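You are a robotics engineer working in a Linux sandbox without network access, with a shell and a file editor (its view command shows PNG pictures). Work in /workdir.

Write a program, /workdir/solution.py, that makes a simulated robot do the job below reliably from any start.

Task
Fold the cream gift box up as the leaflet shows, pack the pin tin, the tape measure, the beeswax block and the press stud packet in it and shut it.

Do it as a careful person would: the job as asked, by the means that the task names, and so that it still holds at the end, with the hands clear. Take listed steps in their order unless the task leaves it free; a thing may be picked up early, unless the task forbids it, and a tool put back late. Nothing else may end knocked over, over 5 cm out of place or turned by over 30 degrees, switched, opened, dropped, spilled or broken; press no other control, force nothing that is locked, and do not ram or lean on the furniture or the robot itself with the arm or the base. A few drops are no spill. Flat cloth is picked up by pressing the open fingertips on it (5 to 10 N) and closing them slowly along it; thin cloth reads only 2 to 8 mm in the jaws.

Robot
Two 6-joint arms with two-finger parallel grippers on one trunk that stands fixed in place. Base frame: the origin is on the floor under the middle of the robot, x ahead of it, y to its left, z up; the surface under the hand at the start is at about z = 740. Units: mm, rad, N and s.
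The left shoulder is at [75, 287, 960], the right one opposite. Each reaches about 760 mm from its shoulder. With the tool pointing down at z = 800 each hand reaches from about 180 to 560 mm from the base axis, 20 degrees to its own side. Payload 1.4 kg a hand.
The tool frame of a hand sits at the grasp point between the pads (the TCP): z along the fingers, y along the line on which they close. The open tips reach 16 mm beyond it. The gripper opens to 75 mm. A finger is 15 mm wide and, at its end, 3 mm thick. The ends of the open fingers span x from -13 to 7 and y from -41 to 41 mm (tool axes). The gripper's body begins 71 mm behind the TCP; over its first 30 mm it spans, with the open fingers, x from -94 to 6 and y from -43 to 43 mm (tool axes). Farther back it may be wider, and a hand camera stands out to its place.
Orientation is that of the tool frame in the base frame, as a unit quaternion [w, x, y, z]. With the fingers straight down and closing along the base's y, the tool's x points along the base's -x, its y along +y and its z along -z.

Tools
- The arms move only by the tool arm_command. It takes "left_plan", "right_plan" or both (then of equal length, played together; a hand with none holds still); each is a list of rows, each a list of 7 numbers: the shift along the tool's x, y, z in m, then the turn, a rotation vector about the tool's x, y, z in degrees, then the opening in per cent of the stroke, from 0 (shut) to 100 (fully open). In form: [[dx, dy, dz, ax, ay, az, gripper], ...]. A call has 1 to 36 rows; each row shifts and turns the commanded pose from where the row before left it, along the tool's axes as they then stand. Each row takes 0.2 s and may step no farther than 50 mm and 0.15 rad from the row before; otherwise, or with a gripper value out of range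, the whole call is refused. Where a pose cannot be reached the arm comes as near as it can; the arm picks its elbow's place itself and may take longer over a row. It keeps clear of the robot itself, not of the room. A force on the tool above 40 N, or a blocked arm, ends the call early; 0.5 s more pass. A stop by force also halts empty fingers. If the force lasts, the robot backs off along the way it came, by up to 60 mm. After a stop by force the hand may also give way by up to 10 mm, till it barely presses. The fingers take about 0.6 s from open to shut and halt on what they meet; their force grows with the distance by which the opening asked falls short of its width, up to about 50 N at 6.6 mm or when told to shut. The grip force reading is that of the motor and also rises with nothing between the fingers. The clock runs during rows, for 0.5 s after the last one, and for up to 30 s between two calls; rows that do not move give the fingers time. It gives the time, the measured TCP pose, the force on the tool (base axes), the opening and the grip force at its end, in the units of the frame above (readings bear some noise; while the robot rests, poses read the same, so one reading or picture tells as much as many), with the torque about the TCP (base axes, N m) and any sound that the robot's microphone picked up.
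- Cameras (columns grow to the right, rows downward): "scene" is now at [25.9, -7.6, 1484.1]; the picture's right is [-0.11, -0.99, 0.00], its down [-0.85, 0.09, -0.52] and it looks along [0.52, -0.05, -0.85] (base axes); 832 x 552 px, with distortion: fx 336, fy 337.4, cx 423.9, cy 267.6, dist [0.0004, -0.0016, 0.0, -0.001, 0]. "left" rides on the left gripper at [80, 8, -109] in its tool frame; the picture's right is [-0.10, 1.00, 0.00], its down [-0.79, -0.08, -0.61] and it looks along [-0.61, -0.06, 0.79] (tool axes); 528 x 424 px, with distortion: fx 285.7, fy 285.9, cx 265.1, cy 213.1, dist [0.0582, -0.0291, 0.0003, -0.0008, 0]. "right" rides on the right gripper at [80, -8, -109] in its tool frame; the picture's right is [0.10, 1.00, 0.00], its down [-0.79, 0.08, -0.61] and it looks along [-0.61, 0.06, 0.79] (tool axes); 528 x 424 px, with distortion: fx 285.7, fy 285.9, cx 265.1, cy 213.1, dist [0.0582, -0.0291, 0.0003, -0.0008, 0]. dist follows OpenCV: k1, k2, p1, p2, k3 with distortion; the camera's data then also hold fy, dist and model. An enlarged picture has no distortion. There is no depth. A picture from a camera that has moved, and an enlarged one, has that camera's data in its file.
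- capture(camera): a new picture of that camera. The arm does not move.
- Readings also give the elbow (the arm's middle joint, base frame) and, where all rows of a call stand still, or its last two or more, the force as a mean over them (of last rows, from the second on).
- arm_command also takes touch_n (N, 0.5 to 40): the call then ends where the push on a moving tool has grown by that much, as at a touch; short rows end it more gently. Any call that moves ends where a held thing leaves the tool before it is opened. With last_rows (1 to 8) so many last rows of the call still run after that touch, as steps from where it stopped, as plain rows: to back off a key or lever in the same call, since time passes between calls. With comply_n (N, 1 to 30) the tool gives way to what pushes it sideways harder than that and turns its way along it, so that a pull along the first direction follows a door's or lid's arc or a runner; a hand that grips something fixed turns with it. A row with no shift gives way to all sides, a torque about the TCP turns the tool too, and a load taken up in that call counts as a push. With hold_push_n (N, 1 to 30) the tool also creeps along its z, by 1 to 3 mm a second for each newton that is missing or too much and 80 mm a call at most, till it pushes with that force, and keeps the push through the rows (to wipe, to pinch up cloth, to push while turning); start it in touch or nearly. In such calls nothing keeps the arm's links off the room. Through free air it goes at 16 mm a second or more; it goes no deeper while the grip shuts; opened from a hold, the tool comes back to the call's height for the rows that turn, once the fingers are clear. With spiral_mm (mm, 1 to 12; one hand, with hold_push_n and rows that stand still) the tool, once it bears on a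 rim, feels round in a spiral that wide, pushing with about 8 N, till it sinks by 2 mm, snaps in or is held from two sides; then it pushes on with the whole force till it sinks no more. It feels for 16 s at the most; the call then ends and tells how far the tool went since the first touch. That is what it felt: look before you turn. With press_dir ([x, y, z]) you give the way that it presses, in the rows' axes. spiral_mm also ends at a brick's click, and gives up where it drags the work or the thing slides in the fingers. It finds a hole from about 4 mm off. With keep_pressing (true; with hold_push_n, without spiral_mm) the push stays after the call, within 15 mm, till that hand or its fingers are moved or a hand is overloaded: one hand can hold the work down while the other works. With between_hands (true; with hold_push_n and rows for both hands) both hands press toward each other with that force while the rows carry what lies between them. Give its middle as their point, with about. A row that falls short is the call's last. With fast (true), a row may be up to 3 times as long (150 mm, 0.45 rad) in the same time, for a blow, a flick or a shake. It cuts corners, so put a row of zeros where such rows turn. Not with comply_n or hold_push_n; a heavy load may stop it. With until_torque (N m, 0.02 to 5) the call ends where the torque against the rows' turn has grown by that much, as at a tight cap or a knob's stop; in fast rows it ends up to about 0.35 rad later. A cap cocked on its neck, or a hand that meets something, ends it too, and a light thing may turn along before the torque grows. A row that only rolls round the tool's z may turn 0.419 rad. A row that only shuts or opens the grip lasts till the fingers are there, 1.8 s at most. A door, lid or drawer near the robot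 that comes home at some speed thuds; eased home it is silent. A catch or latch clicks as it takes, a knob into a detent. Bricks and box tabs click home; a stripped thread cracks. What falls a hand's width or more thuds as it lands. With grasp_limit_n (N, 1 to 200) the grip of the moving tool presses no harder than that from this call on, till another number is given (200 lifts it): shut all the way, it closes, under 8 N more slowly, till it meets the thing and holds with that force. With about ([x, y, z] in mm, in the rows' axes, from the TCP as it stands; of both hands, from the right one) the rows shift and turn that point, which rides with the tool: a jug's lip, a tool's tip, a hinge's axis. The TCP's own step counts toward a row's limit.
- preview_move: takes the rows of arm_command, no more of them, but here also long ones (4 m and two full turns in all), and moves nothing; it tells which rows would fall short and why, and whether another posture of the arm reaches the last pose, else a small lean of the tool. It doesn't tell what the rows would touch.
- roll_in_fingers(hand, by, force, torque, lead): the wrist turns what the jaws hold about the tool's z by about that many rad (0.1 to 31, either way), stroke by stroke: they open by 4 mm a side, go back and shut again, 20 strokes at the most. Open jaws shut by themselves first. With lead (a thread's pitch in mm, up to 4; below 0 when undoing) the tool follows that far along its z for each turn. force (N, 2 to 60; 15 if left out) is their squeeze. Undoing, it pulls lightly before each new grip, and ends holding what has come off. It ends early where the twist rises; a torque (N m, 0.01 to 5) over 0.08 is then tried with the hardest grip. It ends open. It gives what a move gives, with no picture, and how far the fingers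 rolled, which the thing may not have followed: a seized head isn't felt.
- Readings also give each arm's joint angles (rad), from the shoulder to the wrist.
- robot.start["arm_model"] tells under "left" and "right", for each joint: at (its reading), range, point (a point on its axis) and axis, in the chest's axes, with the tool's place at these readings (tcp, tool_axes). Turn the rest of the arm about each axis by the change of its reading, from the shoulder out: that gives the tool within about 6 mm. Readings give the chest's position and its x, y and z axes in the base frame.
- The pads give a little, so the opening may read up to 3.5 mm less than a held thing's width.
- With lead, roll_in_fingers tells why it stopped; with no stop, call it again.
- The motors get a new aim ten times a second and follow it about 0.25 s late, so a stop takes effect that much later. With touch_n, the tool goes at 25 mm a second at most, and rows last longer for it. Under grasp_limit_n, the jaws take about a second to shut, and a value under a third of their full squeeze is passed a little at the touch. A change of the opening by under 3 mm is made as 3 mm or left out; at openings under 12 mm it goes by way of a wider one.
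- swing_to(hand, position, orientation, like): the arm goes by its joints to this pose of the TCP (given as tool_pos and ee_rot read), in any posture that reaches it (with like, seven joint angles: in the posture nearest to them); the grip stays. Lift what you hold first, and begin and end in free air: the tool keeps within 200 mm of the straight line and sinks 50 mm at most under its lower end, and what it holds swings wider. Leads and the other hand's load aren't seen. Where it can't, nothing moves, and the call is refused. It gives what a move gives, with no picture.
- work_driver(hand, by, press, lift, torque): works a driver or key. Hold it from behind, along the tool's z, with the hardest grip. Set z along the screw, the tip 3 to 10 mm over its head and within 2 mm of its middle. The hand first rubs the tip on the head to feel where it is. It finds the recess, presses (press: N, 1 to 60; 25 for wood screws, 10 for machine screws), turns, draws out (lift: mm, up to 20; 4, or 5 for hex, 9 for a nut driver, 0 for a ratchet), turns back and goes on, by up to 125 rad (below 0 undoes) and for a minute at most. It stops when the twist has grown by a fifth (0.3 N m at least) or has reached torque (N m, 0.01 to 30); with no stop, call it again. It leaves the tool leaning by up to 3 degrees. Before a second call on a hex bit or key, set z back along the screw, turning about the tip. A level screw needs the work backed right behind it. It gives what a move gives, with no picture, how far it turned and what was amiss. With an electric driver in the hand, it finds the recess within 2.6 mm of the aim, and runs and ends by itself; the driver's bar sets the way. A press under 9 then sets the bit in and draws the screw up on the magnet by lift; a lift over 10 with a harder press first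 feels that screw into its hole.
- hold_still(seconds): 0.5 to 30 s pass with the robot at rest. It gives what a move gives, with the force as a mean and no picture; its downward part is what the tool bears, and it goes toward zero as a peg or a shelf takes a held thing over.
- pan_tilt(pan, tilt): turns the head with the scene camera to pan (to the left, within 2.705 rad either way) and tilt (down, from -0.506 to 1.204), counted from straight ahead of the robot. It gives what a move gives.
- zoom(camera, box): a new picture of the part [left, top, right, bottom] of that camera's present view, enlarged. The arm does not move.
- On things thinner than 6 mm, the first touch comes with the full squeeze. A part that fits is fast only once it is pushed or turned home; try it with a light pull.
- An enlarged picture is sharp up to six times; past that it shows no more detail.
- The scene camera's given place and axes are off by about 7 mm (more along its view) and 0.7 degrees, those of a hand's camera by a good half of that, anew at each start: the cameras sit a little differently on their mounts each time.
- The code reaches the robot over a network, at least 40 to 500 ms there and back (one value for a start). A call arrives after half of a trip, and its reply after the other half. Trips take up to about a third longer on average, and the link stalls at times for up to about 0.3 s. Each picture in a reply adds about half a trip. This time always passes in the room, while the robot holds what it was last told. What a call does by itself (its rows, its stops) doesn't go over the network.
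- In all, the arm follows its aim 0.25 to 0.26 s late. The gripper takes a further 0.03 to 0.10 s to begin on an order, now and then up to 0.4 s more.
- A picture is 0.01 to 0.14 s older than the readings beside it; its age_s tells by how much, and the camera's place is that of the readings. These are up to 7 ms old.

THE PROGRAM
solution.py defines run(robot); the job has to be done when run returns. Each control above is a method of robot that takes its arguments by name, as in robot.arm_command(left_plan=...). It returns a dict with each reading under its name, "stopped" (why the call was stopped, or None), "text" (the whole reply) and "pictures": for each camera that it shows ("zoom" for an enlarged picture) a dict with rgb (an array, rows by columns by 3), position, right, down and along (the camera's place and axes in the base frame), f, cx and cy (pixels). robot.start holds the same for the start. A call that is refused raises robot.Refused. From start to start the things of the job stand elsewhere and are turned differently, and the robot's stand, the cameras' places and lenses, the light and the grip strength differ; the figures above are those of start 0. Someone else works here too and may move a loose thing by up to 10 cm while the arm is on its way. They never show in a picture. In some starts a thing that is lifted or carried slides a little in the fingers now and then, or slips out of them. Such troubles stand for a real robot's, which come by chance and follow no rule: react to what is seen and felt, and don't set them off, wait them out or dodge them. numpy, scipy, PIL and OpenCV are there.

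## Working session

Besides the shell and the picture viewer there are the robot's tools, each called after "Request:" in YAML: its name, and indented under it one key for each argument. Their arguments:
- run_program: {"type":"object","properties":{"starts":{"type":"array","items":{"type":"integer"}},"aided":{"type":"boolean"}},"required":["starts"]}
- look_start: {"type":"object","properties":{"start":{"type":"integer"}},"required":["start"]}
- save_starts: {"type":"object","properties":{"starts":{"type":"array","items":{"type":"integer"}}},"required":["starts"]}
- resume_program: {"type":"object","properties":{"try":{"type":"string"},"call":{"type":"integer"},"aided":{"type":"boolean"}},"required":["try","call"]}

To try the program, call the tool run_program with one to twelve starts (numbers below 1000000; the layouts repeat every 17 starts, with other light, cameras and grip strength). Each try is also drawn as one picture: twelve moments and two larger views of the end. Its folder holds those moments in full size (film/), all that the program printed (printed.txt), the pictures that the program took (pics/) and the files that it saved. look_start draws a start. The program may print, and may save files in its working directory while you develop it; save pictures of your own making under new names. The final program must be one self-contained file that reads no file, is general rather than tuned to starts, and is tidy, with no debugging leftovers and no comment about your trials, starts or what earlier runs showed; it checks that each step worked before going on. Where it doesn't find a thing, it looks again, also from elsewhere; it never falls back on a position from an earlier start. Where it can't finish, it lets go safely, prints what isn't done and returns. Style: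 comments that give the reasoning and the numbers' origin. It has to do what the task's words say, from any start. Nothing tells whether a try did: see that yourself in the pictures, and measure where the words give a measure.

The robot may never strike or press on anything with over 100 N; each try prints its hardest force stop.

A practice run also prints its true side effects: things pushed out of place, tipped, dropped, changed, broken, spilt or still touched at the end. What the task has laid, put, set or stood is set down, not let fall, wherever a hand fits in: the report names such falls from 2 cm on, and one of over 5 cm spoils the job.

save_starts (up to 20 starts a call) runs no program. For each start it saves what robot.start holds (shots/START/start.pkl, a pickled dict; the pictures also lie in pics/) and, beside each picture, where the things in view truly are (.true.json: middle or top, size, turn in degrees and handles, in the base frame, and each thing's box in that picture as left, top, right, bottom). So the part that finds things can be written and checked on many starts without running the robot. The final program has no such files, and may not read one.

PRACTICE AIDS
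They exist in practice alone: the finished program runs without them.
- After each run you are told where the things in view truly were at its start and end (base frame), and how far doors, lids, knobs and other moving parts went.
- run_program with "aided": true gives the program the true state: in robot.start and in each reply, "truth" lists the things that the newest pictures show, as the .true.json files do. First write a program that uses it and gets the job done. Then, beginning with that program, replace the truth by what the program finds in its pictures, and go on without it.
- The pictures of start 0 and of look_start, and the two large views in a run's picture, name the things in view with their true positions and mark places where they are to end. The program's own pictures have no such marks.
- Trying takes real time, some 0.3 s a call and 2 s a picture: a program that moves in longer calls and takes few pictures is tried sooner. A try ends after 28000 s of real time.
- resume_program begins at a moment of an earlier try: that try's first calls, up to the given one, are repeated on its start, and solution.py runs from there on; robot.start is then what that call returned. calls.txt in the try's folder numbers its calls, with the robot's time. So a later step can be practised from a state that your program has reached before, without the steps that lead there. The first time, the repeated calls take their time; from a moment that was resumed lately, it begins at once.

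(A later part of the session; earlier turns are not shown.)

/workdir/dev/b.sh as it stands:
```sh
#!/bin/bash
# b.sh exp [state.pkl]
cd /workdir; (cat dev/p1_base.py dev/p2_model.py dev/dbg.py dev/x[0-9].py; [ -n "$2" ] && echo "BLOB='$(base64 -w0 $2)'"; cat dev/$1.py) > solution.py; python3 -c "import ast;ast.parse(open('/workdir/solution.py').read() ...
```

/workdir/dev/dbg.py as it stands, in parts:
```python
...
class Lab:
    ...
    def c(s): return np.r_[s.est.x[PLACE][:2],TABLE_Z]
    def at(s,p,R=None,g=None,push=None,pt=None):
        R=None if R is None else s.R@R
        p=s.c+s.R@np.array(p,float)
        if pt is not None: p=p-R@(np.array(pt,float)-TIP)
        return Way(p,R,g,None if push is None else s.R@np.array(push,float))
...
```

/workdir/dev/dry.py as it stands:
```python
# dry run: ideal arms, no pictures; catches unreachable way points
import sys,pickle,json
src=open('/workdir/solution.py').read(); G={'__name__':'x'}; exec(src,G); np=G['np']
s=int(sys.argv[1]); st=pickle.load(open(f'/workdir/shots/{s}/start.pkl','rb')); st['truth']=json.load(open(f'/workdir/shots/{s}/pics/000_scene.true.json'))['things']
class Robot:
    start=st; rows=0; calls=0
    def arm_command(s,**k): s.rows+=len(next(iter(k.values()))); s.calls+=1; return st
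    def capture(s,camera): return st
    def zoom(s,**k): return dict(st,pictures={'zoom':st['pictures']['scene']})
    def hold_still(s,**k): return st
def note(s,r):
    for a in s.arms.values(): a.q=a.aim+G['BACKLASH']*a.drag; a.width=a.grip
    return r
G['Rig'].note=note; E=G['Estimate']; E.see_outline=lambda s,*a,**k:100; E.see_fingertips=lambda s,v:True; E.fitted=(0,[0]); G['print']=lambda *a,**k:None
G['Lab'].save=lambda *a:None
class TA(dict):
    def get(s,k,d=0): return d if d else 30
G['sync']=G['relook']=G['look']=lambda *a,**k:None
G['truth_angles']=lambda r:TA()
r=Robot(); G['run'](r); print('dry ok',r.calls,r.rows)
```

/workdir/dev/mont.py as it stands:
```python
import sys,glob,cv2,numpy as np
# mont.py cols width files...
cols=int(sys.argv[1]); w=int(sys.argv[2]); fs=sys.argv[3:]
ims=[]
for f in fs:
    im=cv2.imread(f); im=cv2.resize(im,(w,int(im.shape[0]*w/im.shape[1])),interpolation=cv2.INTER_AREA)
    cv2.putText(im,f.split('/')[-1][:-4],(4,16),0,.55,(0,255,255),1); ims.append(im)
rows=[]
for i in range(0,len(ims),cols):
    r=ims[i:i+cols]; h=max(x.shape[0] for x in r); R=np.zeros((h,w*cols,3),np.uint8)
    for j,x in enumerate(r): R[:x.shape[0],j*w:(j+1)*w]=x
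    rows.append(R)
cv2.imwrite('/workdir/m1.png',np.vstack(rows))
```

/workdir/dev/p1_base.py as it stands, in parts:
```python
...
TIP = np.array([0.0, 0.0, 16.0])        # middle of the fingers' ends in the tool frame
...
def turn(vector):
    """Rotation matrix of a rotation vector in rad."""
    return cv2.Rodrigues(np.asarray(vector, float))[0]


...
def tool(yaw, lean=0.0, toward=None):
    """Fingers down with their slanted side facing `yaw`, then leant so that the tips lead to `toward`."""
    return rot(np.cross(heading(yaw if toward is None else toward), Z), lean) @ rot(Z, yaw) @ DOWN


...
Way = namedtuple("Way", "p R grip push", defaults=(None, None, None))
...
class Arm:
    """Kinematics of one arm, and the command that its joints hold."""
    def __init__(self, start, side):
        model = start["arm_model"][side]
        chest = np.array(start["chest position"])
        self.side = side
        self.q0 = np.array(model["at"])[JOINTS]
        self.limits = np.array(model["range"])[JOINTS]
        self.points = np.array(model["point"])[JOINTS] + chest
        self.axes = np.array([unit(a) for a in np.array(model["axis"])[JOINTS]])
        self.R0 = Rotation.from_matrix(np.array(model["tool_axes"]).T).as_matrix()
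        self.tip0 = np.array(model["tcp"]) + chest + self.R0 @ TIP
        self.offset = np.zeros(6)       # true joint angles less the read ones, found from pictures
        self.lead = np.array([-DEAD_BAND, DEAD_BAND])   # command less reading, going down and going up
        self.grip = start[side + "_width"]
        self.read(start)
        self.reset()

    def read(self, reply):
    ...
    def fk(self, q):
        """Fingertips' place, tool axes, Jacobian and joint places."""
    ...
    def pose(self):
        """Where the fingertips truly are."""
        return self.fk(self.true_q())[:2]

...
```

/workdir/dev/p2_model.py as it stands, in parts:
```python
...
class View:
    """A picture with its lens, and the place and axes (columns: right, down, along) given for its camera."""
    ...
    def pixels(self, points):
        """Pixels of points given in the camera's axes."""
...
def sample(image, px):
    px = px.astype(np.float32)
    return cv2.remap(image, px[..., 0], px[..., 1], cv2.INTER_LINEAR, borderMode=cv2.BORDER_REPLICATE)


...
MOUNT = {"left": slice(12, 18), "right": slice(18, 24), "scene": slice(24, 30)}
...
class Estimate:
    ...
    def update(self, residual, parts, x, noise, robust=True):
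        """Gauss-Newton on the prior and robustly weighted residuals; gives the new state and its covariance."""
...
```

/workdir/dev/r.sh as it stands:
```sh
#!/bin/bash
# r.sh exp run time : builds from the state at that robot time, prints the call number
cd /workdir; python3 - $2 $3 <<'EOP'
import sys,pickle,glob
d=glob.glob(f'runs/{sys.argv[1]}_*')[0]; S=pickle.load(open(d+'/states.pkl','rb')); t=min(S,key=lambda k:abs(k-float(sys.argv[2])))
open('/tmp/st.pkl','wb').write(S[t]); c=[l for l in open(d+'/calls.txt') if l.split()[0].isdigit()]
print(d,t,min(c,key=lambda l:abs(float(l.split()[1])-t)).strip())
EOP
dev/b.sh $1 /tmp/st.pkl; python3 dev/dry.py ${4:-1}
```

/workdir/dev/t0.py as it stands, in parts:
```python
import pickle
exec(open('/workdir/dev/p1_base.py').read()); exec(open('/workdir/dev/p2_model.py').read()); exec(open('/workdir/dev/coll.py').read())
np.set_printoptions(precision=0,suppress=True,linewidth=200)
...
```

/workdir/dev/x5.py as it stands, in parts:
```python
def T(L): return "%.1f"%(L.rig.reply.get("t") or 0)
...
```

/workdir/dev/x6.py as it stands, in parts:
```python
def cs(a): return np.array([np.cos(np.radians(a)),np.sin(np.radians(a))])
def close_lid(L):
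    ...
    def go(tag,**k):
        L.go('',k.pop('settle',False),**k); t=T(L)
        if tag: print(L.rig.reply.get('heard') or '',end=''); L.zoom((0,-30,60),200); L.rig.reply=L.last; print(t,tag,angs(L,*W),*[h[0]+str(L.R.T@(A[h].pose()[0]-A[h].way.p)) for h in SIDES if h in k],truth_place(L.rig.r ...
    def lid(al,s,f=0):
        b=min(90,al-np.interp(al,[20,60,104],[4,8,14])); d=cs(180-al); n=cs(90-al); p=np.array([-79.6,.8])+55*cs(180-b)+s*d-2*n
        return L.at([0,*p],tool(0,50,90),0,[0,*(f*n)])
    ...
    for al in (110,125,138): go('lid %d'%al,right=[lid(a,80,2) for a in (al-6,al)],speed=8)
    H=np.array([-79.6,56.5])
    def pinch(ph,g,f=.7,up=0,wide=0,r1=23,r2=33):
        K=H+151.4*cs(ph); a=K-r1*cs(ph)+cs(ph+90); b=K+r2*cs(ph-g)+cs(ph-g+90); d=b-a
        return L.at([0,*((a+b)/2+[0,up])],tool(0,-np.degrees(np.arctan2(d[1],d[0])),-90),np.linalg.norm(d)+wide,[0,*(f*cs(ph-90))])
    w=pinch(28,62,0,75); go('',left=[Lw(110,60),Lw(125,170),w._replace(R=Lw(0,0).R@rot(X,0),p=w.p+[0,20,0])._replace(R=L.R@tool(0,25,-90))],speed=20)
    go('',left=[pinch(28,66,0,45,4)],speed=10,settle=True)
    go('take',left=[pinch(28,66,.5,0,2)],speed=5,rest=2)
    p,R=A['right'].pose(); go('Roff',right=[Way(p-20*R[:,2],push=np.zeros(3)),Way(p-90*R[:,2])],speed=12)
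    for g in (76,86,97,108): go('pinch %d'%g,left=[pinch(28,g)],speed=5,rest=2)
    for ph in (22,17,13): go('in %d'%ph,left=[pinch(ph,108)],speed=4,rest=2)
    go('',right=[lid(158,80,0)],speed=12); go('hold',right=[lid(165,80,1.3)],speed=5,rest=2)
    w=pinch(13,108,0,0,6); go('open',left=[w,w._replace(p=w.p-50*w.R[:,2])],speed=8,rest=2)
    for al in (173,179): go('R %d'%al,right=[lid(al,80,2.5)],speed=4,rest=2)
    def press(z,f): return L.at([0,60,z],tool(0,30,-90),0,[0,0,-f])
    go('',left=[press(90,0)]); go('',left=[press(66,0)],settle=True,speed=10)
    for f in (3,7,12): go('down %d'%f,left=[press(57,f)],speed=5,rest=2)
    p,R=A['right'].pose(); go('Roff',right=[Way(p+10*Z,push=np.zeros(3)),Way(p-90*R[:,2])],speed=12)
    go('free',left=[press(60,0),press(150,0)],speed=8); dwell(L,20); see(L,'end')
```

Request:
resume_program:
  try: "062_start1"
  call: 453
  aided: true

```text
start 1: the program ran to its end; ended at 1249 s after 72 calls; force stops 0; side effects: none; picture: runs/064_start1/film.png
truly, at the start (base frame, mm): cream gift box middle [390.0, -72.0, 741.0], turned -171.0 degrees; pin tin middle [363.0, 257.0, 749.0], turned -130.0 degrees; cream gift box inside top [390.0, -73.0, 742.0], turned -171.0 degrees; tape measure middle [277.0, 201.0, 750.0], turned 71.0 degrees; beeswax block middle [636.0, 234.0, 749.0], turned 78.0 degrees; press stud packet middle [453.0, 190.0, 749.0], turned 133.0 degrees; cream gift box right front ear middle [251.0, 14.0, 741.0], turned to -0.0 degrees (shut 90.0, open 0.0); cream gift box right side middle [268.0, -91.0, 741.0], turned to 0.0 degrees (shut 90.0, open 0.0); cream gift box front wall middle [373.0, 34.0, 741.0], turned to -0.0 degrees (shut 90.0, open 0.0); cream gift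 box inner wall middle [364.0, 93.0, 741.0], turned to -0.0 degrees (shut 90.0, open 0.0); cream gift box wall top middle [368.0, 64.0, 741.0], turned to -0.0 degrees (shut 90.0, open 0.0); cream gift box right back ear middle [285.0, -196.0, 741.0], turned to 0.0 degrees (shut 90.0, open 0.0); cream gift box back wall middle [407.0, -177.0, 741.0], turned to -0.0 degrees (shut 90.0, open 0.0); cream gift box left front ear middle [495.0, 53.0, 741.0], turned to -0.0 degrees (shut 90.0, open 0.0); cream gift box left side middle [512.0, -52.0, 741.0], turned to 0.0 degrees (shut 90.0, open 0.0); cream gift box right lid wing middle [311.0, -301.0, 741.0], turned to 0.0 degrees (shut 90.0, open 0.0)
truly, at the end (base frame, mm): cream gift box middle [355.0, -96.0, 741.0], turned 170.0 degrees; pin tin middle [363.0, 257.0, 749.0], turned -130.0 degrees; cream gift box inside top [355.0, -97.0, 742.0], turned 170.0 degrees; tape measure middle [277.0, 201.0, 750.0], turned 71.0 degrees; beeswax block middle [636.0, 234.0, 749.0], turned 78.0 degrees; press stud packet middle [453.0, 190.0, 749.0], turned 133.0 degrees; cream gift box lid flap middle [365.0, -38.0, 885.0], turned to 45.3 degrees (shut 90.0, open 0.0); cream gift box lid middle [351.0, -121.0, 842.0], turned to 58.8 degrees (shut 90.0, open 0.0); cream gift box back wall middle [341.0, -178.0, 768.0], turned to 83.9 degrees (shut 90.0, open 0.0); cream gift box right lid wing middle [262.0, -89.0, 827.0], turned to 88.1 degrees (shut 90.0, open 0.0); cream gift box left lid wing middle [443.0, -121.0, 827.0], turned to 94.6 degrees (shut 90.0, open 0.0); cream gift box wall top middle [368.0, -20.0, 796.0], turned to 88.2 degrees (shut 90.0, open 0.0); cream gift box left back ear middle [407.0, -184.0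, 768.0], turned to 89.4 degrees (shut 90.0, open 0.0); cream gift box front wall middle [369.0, -18.0, 769.0], turned to 89.5 degrees (shut 90.0, open 0.0); cream gift box inner wall middle [368.0, -23.0, 769.0], turned to 91.0 degrees (shut 90.0, open 0.0); cream gift box right side middle [260.0, -80.0, 769.0], turned to 89.3 degrees (shut 90.0, open 0.0)
truly, parts that move: cream gift box right front ear turns from 90 (shut) to 0 (open) degrees: -0 at the start, -0 to 91 on the way, 91 at the end; cream gift box right side turns from 90 (shut) to 0 (open) degrees: 0 at the start, 0 to 89.3 on the way, 89.3 at the end; cream gift box front wall turns from 90 (shut) to 0 (open) degrees: -0 at the start, -0 to 90.6 on the way, 89.5 at the end; cream gift box inner wall turns from 90 (shut) to 0 (open) degrees: -0 at the start, -0 to 91.7 on the way, 91 at the end; cream gift box wall top turns from 90 (shut) to 0 (open) degrees: -0 at the start, -0 to 88.8 on the way, 88.2 at the end; cream gift box right back ear turns from 90 (shut) to 0 (open) degrees: 0 at the start, 0 to 110.2 on the way, 89.3 at the end; cream gift box back wall turns from 90 (shut) to 0 (open) degrees: -0 at the start, -0 to 91 on the way, 83.9 at the end; cream gift box left front ear turns from 90 (shut) to 0 (open) degrees: -0 at the start, -0 to -0 on the way, -0 at the end
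1146.8 up 84 11 58 88 95 89 -9 r[-1.9  2.3 -1.2] [354. -72.  -8.] w0
1149.6 lid 110 90 20 58 88 95 90 90 r[-2.   1.3 -3.6] [354. -72.  -8.] w0
1152.2 lid 125 90 35 58 88 95 90 90 r[-2.6  0.8 -3.9] [354. -72.  -8.] w0
1154.8 lid 138 90 48 58 88 95 90 90 r[-2.7  0.5 -3.9] [354. -72.  -8.] w0
1168.2 take 90 60 63 88 95 90 90 l[-1.   0.7  1.9] [354. -73.  -8.] w50
1171.5 Roff 90 61 63 88 95 -9 -9 r[-2.8  0.2 -1.5] [354. -73.  -8.] w50
1173.9 pinch 76 89 64 63 88 95 -9 -9 l[ 1.   3.7 -0.2] [355. -74.  -8.] w46
1176.2 pinch 86 90 65 64 88 95 -9 -9 l[ 0.6  4.2 -1.6] [354. -79.  -9.] w42
1178.6 pinch 97 89 66 65 88 95 -9 -9 l[ 0.6  4.2 -1.3] [354. -83.  -9.] w40
1181.0 pinch 108 89 68 65 88 95 -9 -9 l[ 0.5  3.3 -1.9] [353. -90.  -9.] w36
1183.9 in 22 90 71 65 88 95 -9 -9 l[-0.3  2.4 -1.6] [353. -92.  -9.] w36
1186.5 in 17 90 74 65 88 95 -9 -9 l[ 0.7  2.5 -1. ] [354. -93.  -9.] w36
1189.1 in 13 90 77 65 88 95 -9 -9 l[ 0.5  2.6 -0.9] [354. -94.  -9.] w36
1194.8 hold 90 82 58 88 95 -9 -9 r[-2.4 -2.2 -7.9] [354. -95.  -9.] w36
1198.4 open 90 82 58 88 95 -9 -9 l[0.2 1.2 0.5] [354. -95.  -9.] w42
1201.1 R 173 90 87 38 88 95 -9 -9 r[-1.9 -3.1 -6.1] [354. -95.  -9.] w42
1203.7 R 179 90 88 27 88 95 -9 -9 r[-1.1 -1.   0.6] [354. -94.  -9.] w42
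1213.8 down 3 90 88 30 88 95 -9 -9 l[-3.2  3.8 -4.8] [354. -94.  -9.] w0
1216.0 down 7 91 87 35 88 95 -9 -9 l[-2.8  4.3 -6.5] [354. -94.  -9.] w0
1218.3 down 12 91 87 38 88 95 -9 -9 l[-2.8  4.7 -7.9] [354. -94.  -9.] w0
1221.7 Roff 91 87 40 88 -9 110 110 r[-1.8 -0.2 -2.3] [354. -94.  -9.] w0
1226.8 free 84 59 45 88 95 89 89 l[-1.1 -1.4  1.8] [355. -96. -10.] w0
1248.5 end [(355.0, -96.0, 741.0, -10.0, 0)]{'flap': 45, 'lid': 58, 'back': 83, 'near wing': 88, 'far wing': 94, 'rim': 88, 'near back ear': 89, 'far back ear': 89, 'front': 89, 'inner': 91}
```

```bash
cd /workdir; python3 - <<'EOF'
s=open('dev/x6.py').read()
s=s.replace("[0,*(f*cs(ph-90))])\n    w=pinch","[0,*(f*cs(ph-90)-th*cs(ph))])\n    w=pinch").replace("r1=23,r2=33):","r1=23,r2=33,th=0):")
i=s.index("    p,R=A['right'].pose(); go('Roff',right=[Way(p-20"); j=s.index("    go('',right=[lid(158")
s=s[:i]+'''    def Rw(v,z,f=0): return L.at([0,v,z],tool(0,50,90),0,[0,f,0])
    p,R=A['right'].pose(); go('',right=[Way(p-20*R[:,2],push=np.zeros(3)),Rw(-100,95),Rw(-92,44)],speed=12,settle=True); go('Rback',right=[Rw(-82,44,.3)],speed=3)
    for g,th in ((76,1.5),(86,2.5),(97,3),(108,3)): go('pinch %d'%g,left=[pinch(28,g,th=th)],right=[Rw(-82,44,th)],speed=5,rest=2)
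    for ph in (22,17,13): go('in %d'%ph,left=[pinch(ph,108,th=2.5)],right=[Rw(-82,44,2.5)],speed=4,rest=2)
    go('relax',left=[pinch(13,108)],right=[Rw(-82,44)],speed=4,rest=2)
    go('',right=[Rw(-95,50),Rw(-95,90),lid(150,80,0)],speed=12)
'''+s[j:]
s=s.replace("lid(165,80,1.3)","lid(165,80,1.)")
open('dev/x6.py','w').write(s)
EOF
dev/r.sh e26 062 1115.2
```

```text
runs/062_start1 1115.2 453 1115.2 s arm_command
dry ok 37 257
```

Request:
resume_program:
  try: "062_start1"
  call: 453
  aided: true

```text
start 1: the program ran to its end; ended at 1257 s after 76 calls; force stops 0; side effects: none; picture: runs/065_start1/film.png
truly, at the start (base frame, mm): cream gift box middle [390.0, -72.0, 741.0], turned -171.0 degrees; pin tin middle [363.0, 257.0, 749.0], turned -130.0 degrees; cream gift box inside top [390.0, -73.0, 742.0], turned -171.0 degrees; tape measure middle [277.0, 201.0, 750.0], turned 71.0 degrees; beeswax block middle [636.0, 234.0, 749.0], turned 78.0 degrees; press stud packet middle [453.0, 190.0, 749.0], turned 133.0 degrees; cream gift box right front ear middle [251.0, 14.0, 741.0], turned to -0.0 degrees (shut 90.0, open 0.0); cream gift box right side middle [268.0, -91.0, 741.0], turned to 0.0 degrees (shut 90.0, open 0.0); cream gift box front wall middle [373.0, 34.0, 741.0], turned to -0.0 degrees (shut 90.0, open 0.0); cream gift box inner wall middle [364.0, 93.0, 741.0], turned to -0.0 degrees (shut 90.0, open 0.0); cream gift box wall top middle [368.0, 64.0, 741.0], turned to -0.0 degrees (shut 90.0, open 0.0); cream gift box right back ear middle [285.0, -196.0, 741.0], turned to 0.0 degrees (shut 90.0, open 0.0); cream gift box back wall middle [407.0, -177.0, 741.0], turned to -0.0 degrees (shut 90.0, open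 0.0); cream gift box left front ear middle [495.0, 53.0, 741.0], turned to -0.0 degrees (shut 90.0, open 0.0); cream gift box left side middle [512.0, -52.0, 741.0], turned to 0.0 degrees (shut 90.0, open 0.0); cream gift box right lid wing middle [311.0, -301.0, 741.0], turned to 0.0 degrees (shut 90.0, open 0.0)
truly, at the end (base frame, mm): cream gift box middle [355.0, -73.0, 741.0], turned 172.0 degrees; pin tin middle [363.0, 257.0, 749.0], turned -130.0 degrees; cream gift box inside top [354.0, -74.0, 742.0], turned 172.0 degrees; tape measure middle [277.0, 201.0, 750.0], turned 71.0 degrees; beeswax block middle [636.0, 234.0, 749.0], turned 78.0 degrees; press stud packet middle [453.0, 190.0, 749.0], turned 133.0 degrees; cream gift box back wall middle [343.0, -153.0, 769.0], turned to 87.9 degrees (shut 90.0, open 0.0); cream gift box lid middle [354.0, -79.0, 793.0], turned to 94.4 degrees (shut 90.0, open 0.0); cream gift box wall top middle [366.0, 4.0, 796.0], turned to 88.3 degrees (shut 90.0, open 0.0); cream gift box left back ear middle [410.0, -159.0, 768.0], turned to 89.5 degrees (shut 90.0, open 0.0); cream gift box inner wall middle [365.0, 1.0, 769.0], turned to 91.0 degrees (shut 90.0, open 0.0); cream gift box front wall middle [366.0, 6.0, 769.0], turned to 89.5 degrees (shut 90.0, open 0.0); cream gift box lid flap middle [365.0, -3.0, 766.0], turned to 85.5 degrees (shut 90.0, open 0.0); cream gift box left lid wing middle [444.0, -88.0, 771.0], turned to 94.1 degrees (shut 90.0, open 0.0); cream gift box right lid wing middle [262.0, -62.0, 771.0], turned to 88.2 degrees (shut 90.0, open 0.0); cream gift box right side middle [259.0, -59.0, 769.0], turned to 89.6 degrees (shut 90.0, open 0.0)
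truly, parts that move: cream gift box right front ear turns from 90 (shut) to 0 (open) degrees: -0 at the start, -0 to 89.6 on the way, 89.6 at the end; cream gift box right side turns from 90 (shut) to 0 (open) degrees: 0 at the start, 0 to 89.6 on the way, 89.6 at the end; cream gift box front wall turns from 90 (shut) to 0 (open) degrees: -0 at the start, -0 to 89.6 on the way, 89.5 at the end; cream gift box inner wall turns from 90 (shut) to 0 (open) degrees: -0 at the start, -0 to 91.7 on the way, 91 at the end; cream gift box wall top turns from 90 (shut) to 0 (open) degrees: -0 at the start, -0 to 88.8 on the way, 88.3 at the end; cream gift box right back ear turns from 90 (shut) to 0 (open) degrees: 0 at the start, 0 to 90 on the way, 89.5 at the end; cream gift box back wall turns from 90 (shut) to 0 (open) degrees: -0 at the start, -0 to 90.5 on the way, 87.9 at the end; cream gift box left front ear turns from 90 (shut) to 0 (open) degrees: -0 at the start, -0 to -0 on the way, -0 at the end
1146.8 up 84 11 58 88 95 89 -9 r[-2.4  1.9 -1.4] [354. -72.  -8.] w0
1149.6 lid 110 90 20 58 88 95 90 90 r[-1.1  1.1 -3.1] [354. -72.  -8.] w0
1152.2 lid 125 90 34 58 88 95 90 90 r[-2.7  0.5 -3.2] [354. -71.  -8.] w0
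1154.8 lid 138 90 48 58 88 95 90 90 r[-2.5  0.6 -3.1] [354. -71.  -8.] w0
1164.3 take 90 61 62 88 95 90 90 l[-0.3  1.2  1.7] [353. -73.  -8.] w50
1174.8 Rback 90 61 63 88 95 90 90 r[ 1.  -0.1  2.3] [354. -72.  -8.] w50
1177.1 pinch 76 90 62 72 88 95 90 90 l[0.6 0.4 1.7] r[0.8 2.  3.9] [356. -70.  -9.] w46
1179.4 pinch 86 90 62 86 88 95 90 90 l[-1.  -0.5 -0.1] r[0.3 2.6 4.4] [355. -70.  -8.] w43
1181.8 pinch 97 90 60 100 88 95 90 90 l[ 0.2 -1.  -0.7] r[0.4 2.9 4.6] [355. -70.  -8.] w39
1184.1 pinch 108 90 62 107 88 95 90 90 l[-0.3  1.2 -1.9] r[0.6 3.2 4.9] [355. -69.  -8.] w34
1187.1 in 22 89 69 107 88 95 90 90 l[ 0.2  0.9 -3.3] r[1.  3.  4.1] [355. -69.  -8.] w34
1189.7 in 17 89 74 106 88 95 90 90 l[ 0.   0.8 -3.2] r[1.1 2.8 3.9] [355. -69.  -8.] w34
1192.3 in 13 89 78 106 88 95 90 90 l[-0.3  0.1 -3.2] r[1.2 2.6 3.9] [355. -69.  -8.] w34
1194.5 relax 87 81 99 88 95 90 90 l[ 0.8  1.5 -3.9] r[-1.1 -2.1  2.1] [355. -71.  -8.] w34
1202.3 hold 87 81 98 88 95 90 90 r[-1.6 -1.3 -3.9] [355. -71.  -8.] w34
1205.9 open 87 81 94 88 94 90 90 l[2.3 1.3 2.9] [354. -73.  -8.] w42
1208.6 R 173 88 89 90 88 94 90 90 r[-1.8 -2.6 -5.8] [354. -73.  -8.] w42
1211.1 R 179 88 94 86 88 94 90 90 r[-1.7 -3.2 -4.9] [354. -73.  -8.] w42
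1221.5 down 3 88 94 86 88 94 90 90 l[-6.3  6.4 -7.6] [354. -73.  -8.] w0
1223.6 down 7 88 94 86 88 94 90 90 l[-5.9  7.2 -8.7] [354. -73.  -8.] w0
1225.9 down 12 88 94 86 88 94 90 90 l[-5.6  8.4 -9.5] [354. -73.  -8.] w0
1229.4 Roff 88 94 86 88 -9 90 90 r[-1.8 -0.9  2.3] [354. -73.  -8.] w0
1234.4 free 88 94 86 88 94 90 90 l[-1.4 -0.9  2.2] [355. -73.  -8.] w0
1256.0 end [(355.0, -73.0, 741.0, -8.0, 0)]{'back': 87, 'lid': 94, 'rim': 88, 'near back ear': 89, 'far back ear': 89, 'inner': 91, 'front': 89, 'flap': 85, 'near wing': 88, 'far wing': 94}
```

```bash
cd /workdir
python3 dev/mont.py 3 520 $(ls runs/065_start1/pics/*zoom.png | tail -15 | sed -n '1p;4p;15p')
```

```text
(no output)
```

View /workdir/m1.png

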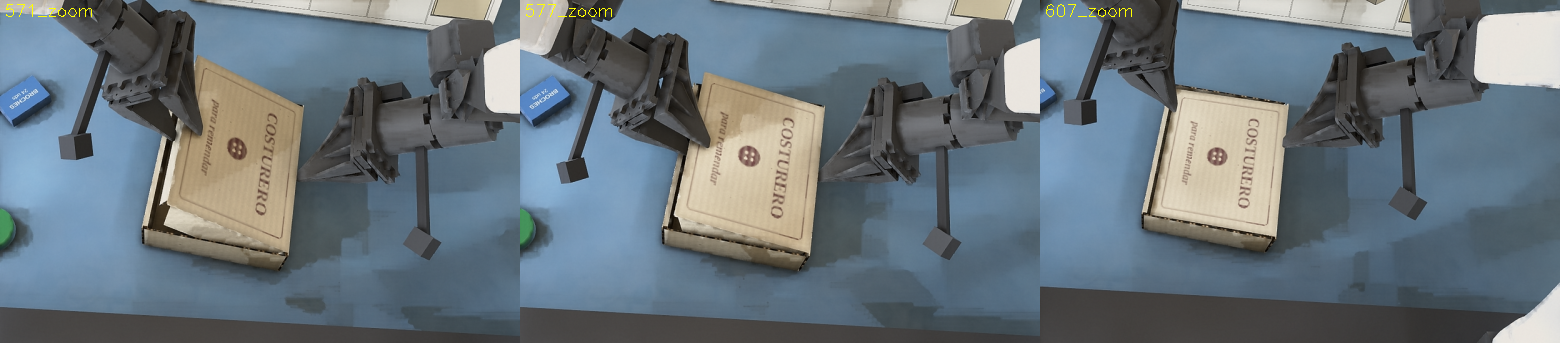

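```bash
cd /workdir; python3 - <<'EOF'
import pickle,glob,cv2,numpy as np
for f in sorted(glob.glob('runs/*/looks.pkl')):
    L=pickle.load(open(f,'rb')); print(f[5:8],' '.join(f"{k['tag']}:{k['view']['camera'][0]}" for k in L))
L=pickle.load(open('runs/040_start1/looks.pkl','rb'))
im=[k['view']['rgb'] for k in L if k['tag']=='ears']; print([i.shape for i in im])
h=max(i.shape[0] for i in im); cv2.imwrite('m1.png',np.hstack([np.pad(i,((0,h-i.shape[0]),(0,0),(0,0))) for i in im])[...,::-1])
EOF
```

```text
032 scooped:r
033 scooped:r near:r near:r near:r near:r near:r near:r near:r near up:l near up:s
035 near up:s
036 near up:s walls up:s
037 back ears:s
038 back ears:s ears:l ears:s front:s
039 near up:s walls up:s back ears:s
040 back ears:s ears:l ears:s
041 mid:s front:s
043 pinch:l open:l front:s
044 pinch:l open:l front:s
046 tabs:r tabs:r front:s
052 tilted:r under:r raised:s
053 raised:s turned:s
054 turned:s
055 turned:s near:s near:s turned:s far:s far:s
056 turned:s top:s rest:s turned:s top:s rest:s turned:s top:s rest:s done:s
057 turned:s
059 end:s parked:s
060 end:s
061 end:s
062 turned:s top:s rest:s end:s
063 end:s
064 end:s
065 end:s
[(424, 528, 3), (550, 832, 3)]
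```

View /workdir/m1.png

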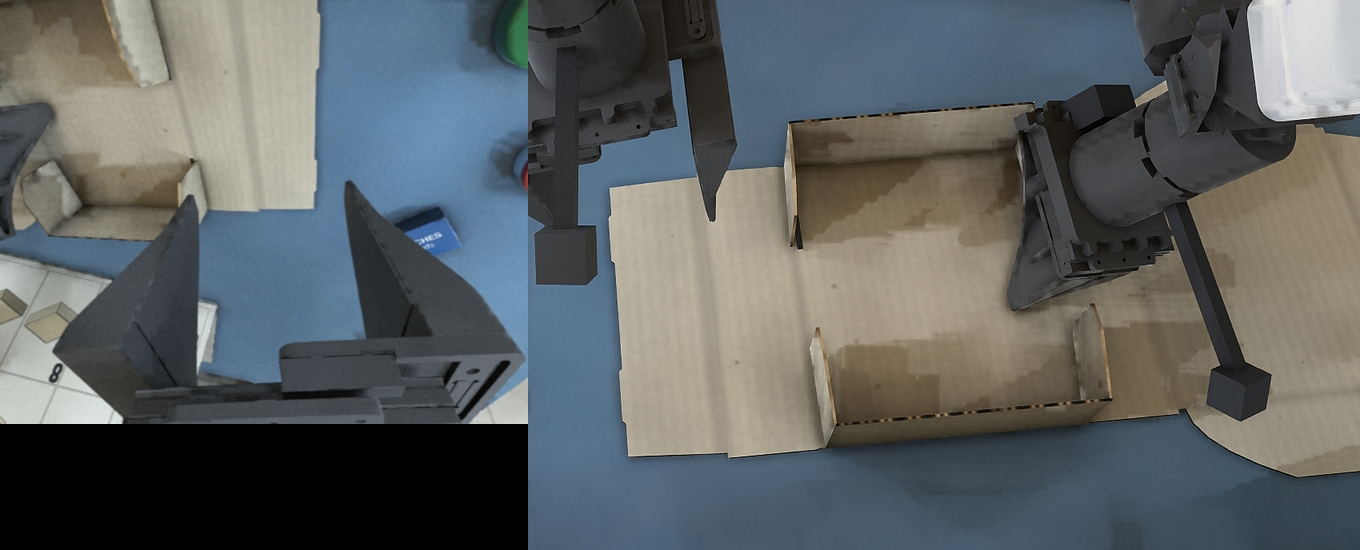

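```bash
cd /workdir; ls shots | tr '\n' ' '; cat > /tmp/c.py <<'EOF'
import pickle,json,glob
exec(open('/workdir/dev/p1_base.py').read()); exec(open('/workdir/dev/p2_model.py').read())
tiles=[]
for s in sorted(int(d.split('/')[-1]) for d in glob.glob('/workdir/shots/*'))[:20]:
    st=pickle.load(open(f'/workdir/shots/{s}/start.pkl','rb')); v=View(st['pictures']['scene'],'scene')
    xs,ys=np.meshgrid(np.arange(800,130,-3.),np.arange(480,-720,-3.),indexing='ij')
    px=v.pixels((np.stack([xs,ys,xs*0+745],-1)-v.p)@v.R); im=sample(v.rgb,px).copy(); cv2.putText(im,str(s),(3,20),0,.7,(255,0,255),2); tiles.append(im)
    print(s,np.round(st['head pan, tilt'],2) if 'head pan, tilt' in st else [k for k in st if 'pan' in k],end=' ')
while len(tiles)%4: tiles.append(tiles[0]*0)
cv2.imwrite('/workdir/m1.png',np.vstack([np.hstack(tiles[i:i+4]) for i in range(0,len(tiles),4)])[...,::-1])
EOF
python3 /tmp/c.py
```

```text
0 1 10 11 12 13 14 15 16 2 3 4 5 6 7 8 9 0 [-0.1   1.02] 1 [0.06 1.05] 2 [-0.14  1.12] 3 [-0.39  1.14] 4 [-0.11  1.09] 5 [0.29 1.  ] 6 [0.06 1.1 ] 7 [0.23 1.  ] 8 [-0.31  1.12] 9 [-0.48  1.18] 10 [-0.5  1. ] 11 [0.38 1.02] 12 [0.05 1.1 ] 13 [0.07 1.1 ] 14 [-0.38  1.11] 15 [-0.2   1.15] 16 [0.16 1.03] 
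```

View /workdir/m1.png

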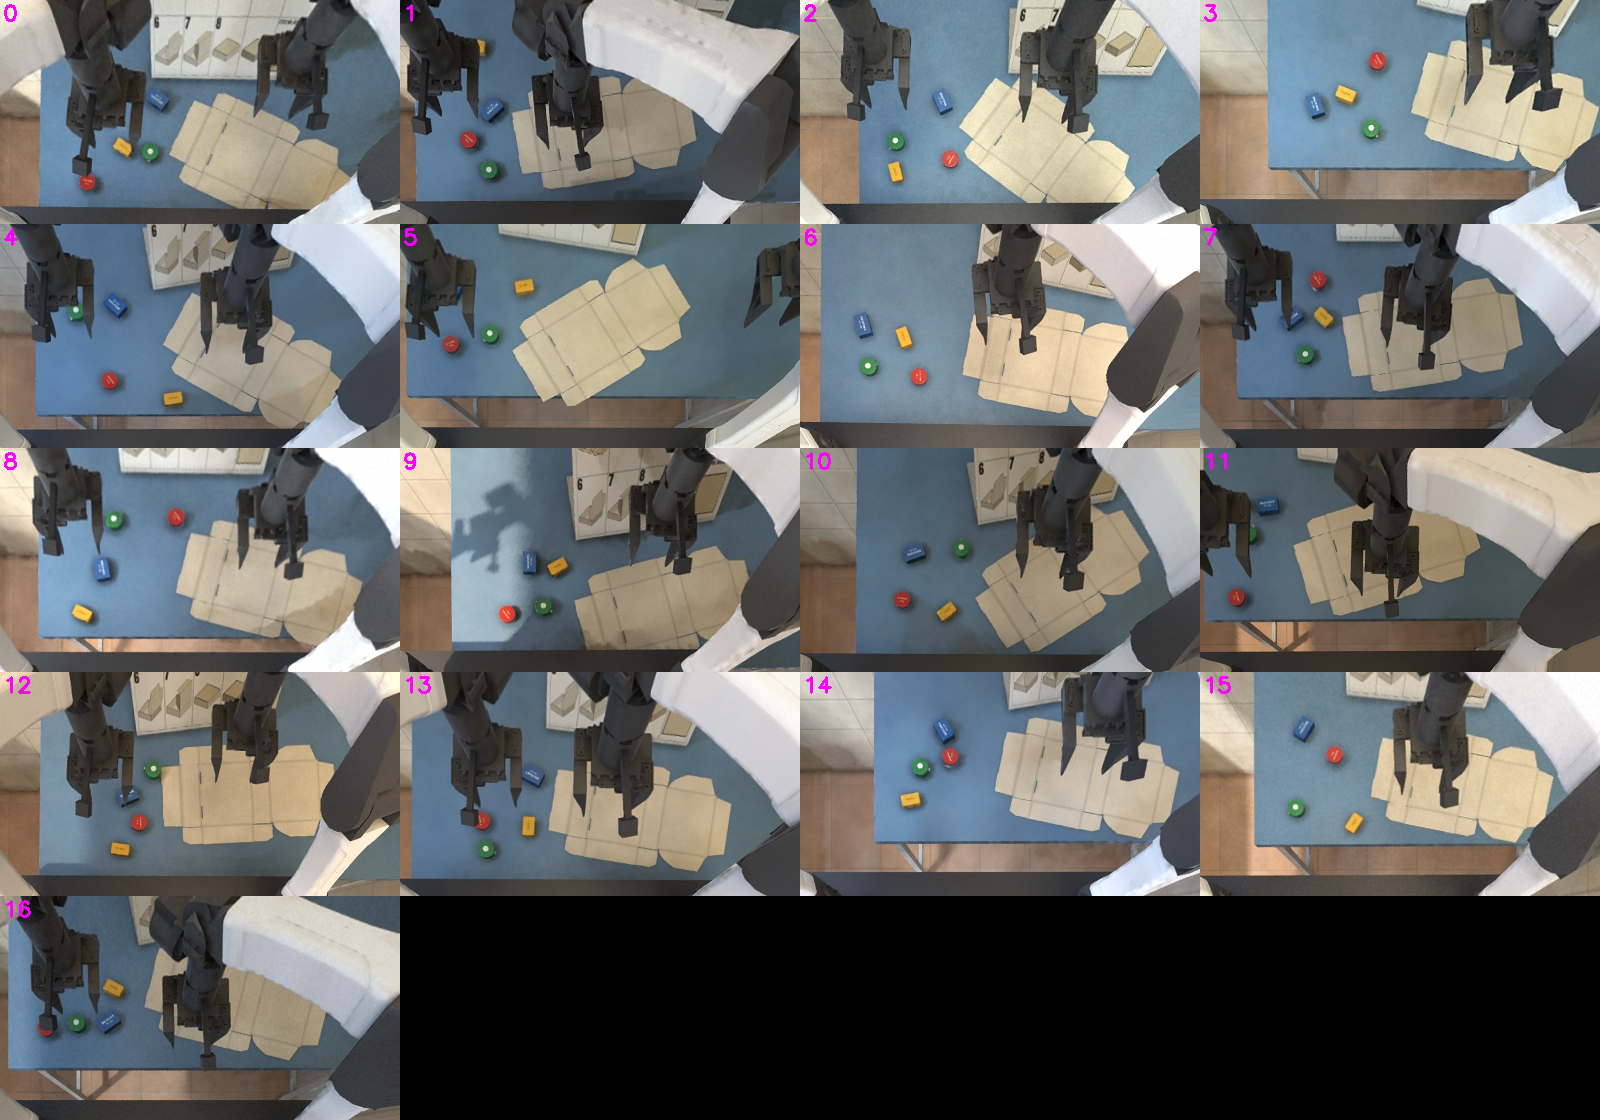

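```bash
cd /workdir; cat > /tmp/c.py <<'EOF'
import pickle,json,glob
exec(open('/workdir/dev/p1_base.py').read()); exec(open('/workdir/dev/p2_model.py').read())
np.set_printoptions(precision=2,suppress=True,linewidth=200)
S={}
for s in range(17):
    st=pickle.load(open(f'/workdir/shots/{s}/start.pkl','rb')); v=View(st['pictures']['scene'],'scene'); T=json.load(open(f'/workdir/shots/{s}/pics/000_scene.true.json'))['things']
    g=np.log(cv2.GaussianBlur(v.rgb.astype(np.float32),(0,0),.6)+6); ab=np.dstack([g[...,0]-g[...,1],g[...,2]-g[...,1],g[...,1]])
    xs,ys=np.meshgrid(np.arange(300,600,5.),np.arange(-300,250,5.),indexing='ij'); px=v.pixels((np.stack([xs,ys,xs*0+740],-1)-v.p)@v.R); t=sample(ab,px).reshape(-1,3)
    t=t[(t[:,1]-t[:,0]>.25)]; m=np.median(t,0); S.setdefault('table abs',[]).append(m); S.setdefault('table lo',[]).append(np.percentile(t,2,axis=0)-m); S.setdefault('table hi',[]).append(np.percentile(t,97,axis=0)-m)
    for k in T:
        if k['name'] in ('pin tin','tape measure','beeswax block','press stud packet','cream gift box inner wall'):
            b=k['box']; c=ab[int(b[1]):int(b[3]),int(b[0]):int(b[2])].reshape(-1,3)
            key={'pin':c[:,0],'tap':-c[:,0]-c[:,1],'bee':-c[:,1],'pre':c[:,1]-c[:,0],'cre':c[:,2]}[k['name'][:3]]
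            sel=c[(key>np.percentile(key,65))&(key<np.percentile(key,85))]; S.setdefault(k['name'],[]).append(np.median(sel,0)-m)
    if s==0: print([ (k['name'],k.get('size'),k.get('yaw')) for k in T if 'box' not in k['name']], list(T[0].keys()))
for k,v in S.items(): v=np.array(v); print(k,len(v),'a',np.percentile(v[:,0],[0,15,50,85,100]),'b',np.percentile(v[:,1],[0,15,50,85,100]),'g',np.percentile(v[:,2],[0,50,100]))
EOF
python3 /tmp/c.py
```

```text
[('pin tin', [48.0, 48.0, 19.0], -103.0), ('tape measure', [54.0, 50.0, 19.0], 169.0), ('beeswax block', [55.0, 34.0, 18.0], 59.0), ('press stud packet', [60.0, 40.0, 18.0], 54.0)] ['name', 'centre', 'size', 'yaw', 'tilt', 'foot_top_z', 'box']Traceback (most recent call last):
  File "/tmp/c.py", line 12, in <module>
    b=k['box']; c=ab[int(b[1]):int(b[3]),int(b[0]):int(b[2])].reshape(-1,3)
      ~^^^^^^^
KeyError: 'box'
```

```bash
cd /workdir; sed -i "s/        if k\['name'\] in (/        if 'box' in k and k['name'] in (/" /tmp/c.py; python3 /tmp/c.py | tail -8
```

```text
table abs 17 a [-0.27 -0.25 -0.23 -0.18 -0.17] b [0.1  0.11 0.14 0.19 0.22] g [4.59 4.81 5.07]
table lo 17 a [-0.28 -0.18 -0.14 -0.04 -0.02] b [-0.37 -0.09 -0.07 -0.03 -0.01] g [-0.65 -0.37 -0.1 ]
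table hi 17 a [0.01 0.03 0.04 0.06 0.07] b [0.01 0.02 0.1  0.16 0.19] g [0.03 0.08 0.29]
pin tin 17 a [0.7  1.06 1.17 1.23 1.3 ] b [-0.35 -0.29 -0.27 -0.24 -0.1 ] g [-0.78 -0.64 -0.24]
tape measure 17 a [-0.47 -0.46 -0.43 -0.35 -0.35] b [-0.67 -0.61 -0.59 -0.57 -0.54] g [-0.16 -0.02  0.03]
beeswax block 16 a [0.44 0.45 0.49 0.51 0.53] b [-1.14 -1.12 -1.07 -0.99 -0.98] g [0.18 0.28 0.38]
press stud packet 17 a [-0.27 -0.2  -0.14 -0.11 -0.06] b [0.12 0.16 0.19 0.23 0.24] g [-0.88 -0.22 -0.1 ]
cream gift box inner wall 17 a [0.28 0.28 0.29 0.31 0.31] b [-0.35 -0.31 -0.3  -0.29 -0.29] g [0.3  0.41 0.47]
```

```bash
cd /workdir; cat > /tmp/c.py <<'EOF'
import pickle
exec(open('/workdir/dev/p1_base.py').read()); exec(open('/workdir/dev/p2_model.py').read())
ims=[]
for r,tag in (('033','scooped'),('052','under'),('052','tilted')):
    k=[k for k in pickle.load(open(f'/workdir/runs/{r}_start'+('1' if r!='032' else '11')+'/looks.pkl','rb')) if k['tag']==tag][0]
    v=View.__new__(View); v.__dict__=k['view']; a=Arm.__new__(Arm); a.__dict__.update(k['model']['right']); q,_,w=k['arms']['right']; p,R=a.fk(q)[:2]
    pts=np.array([[6,-w/2-1,z] for z in (15,10,5,0,-10,-20)]); l=(p+(pts-TIP)@R.T-v.p)@v.R; m=k['x'][MOUNT['right']]; px=v.pixels((l-m[:3])@turn(m[3:]))
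    im=v.rgb.copy()
    for c in px: cv2.circle(im,tuple(int(x) for x in c),1,(255,0,0),-1)
    ims.append(im)
cv2.imwrite('/workdir/m1.png',np.hstack(ims)[...,::-1])
EOF
python3 /tmp/c.py; grep -h -A1 "^z0" runs/039_start1/printed.txt runs/040_start1/printed.txt | cut -c1-200
```

```text
z0 -1.5 (-7.1 -1.6|0.0) (2.1 0.6|0.7) (2.5 5.0|5.0) (-8.8 5.8|0.9) 
 (-6.2 0.1|0.9) (2.6 0.3|1.4) (2.5 2.9|4.0) (3.0 3.8|4.6) (3.1 4.5|5.3) (7.2 6.2|11.2) (15.2 7.0|17.0) (28.2 10.5|27.5)
--
z0 1.6 (-5.7 0.9|1.2) (22.5 5.5|1.2) (22.8 7.9|1.2) (-8.6 4.0|1.2) 
 (-5.5 0.7|1.2) (22.9 7.4|1.2) (21.5 7.4|1.2) (17.6 4.8|1.2) (17.7 6.5|1.2) (16.9 6.7|1.2) (28.0 14.1|1.2) (31.5 16.7|1.2)
z0 -1.4 (-8.6 -3.0|1.2) (3.5 0.3|1.2) (3.8 4.5|4.7) (-9.5 3.5|1.3) 
 (-6.4 0.0|1.3) (3.7 0.5|1.2) (4.0 0.7|1.3) (5.0 0.7|1.7) (5.4 0.9|2.2) (11.6 3.0|10.9) (22.2 4.5|19.1) (27.3 8.0|24.2)
--
z0 -1.6 (-8.7 -1.6|-0.0) (0.1 0.5|-0.0) (0.5 3.1|1.4) (-11.0 0.6|0.1) 
 (-5.8 -0.1|0.1) (0.6 0.4|0.0) (0.4 2.6|1.2) (0.9 0.6|0.2) (1.5 0.5|0.6) (9.9 4.5|5.3) (19.1 6.1|7.5) (28.3 9.7|10.1)
```

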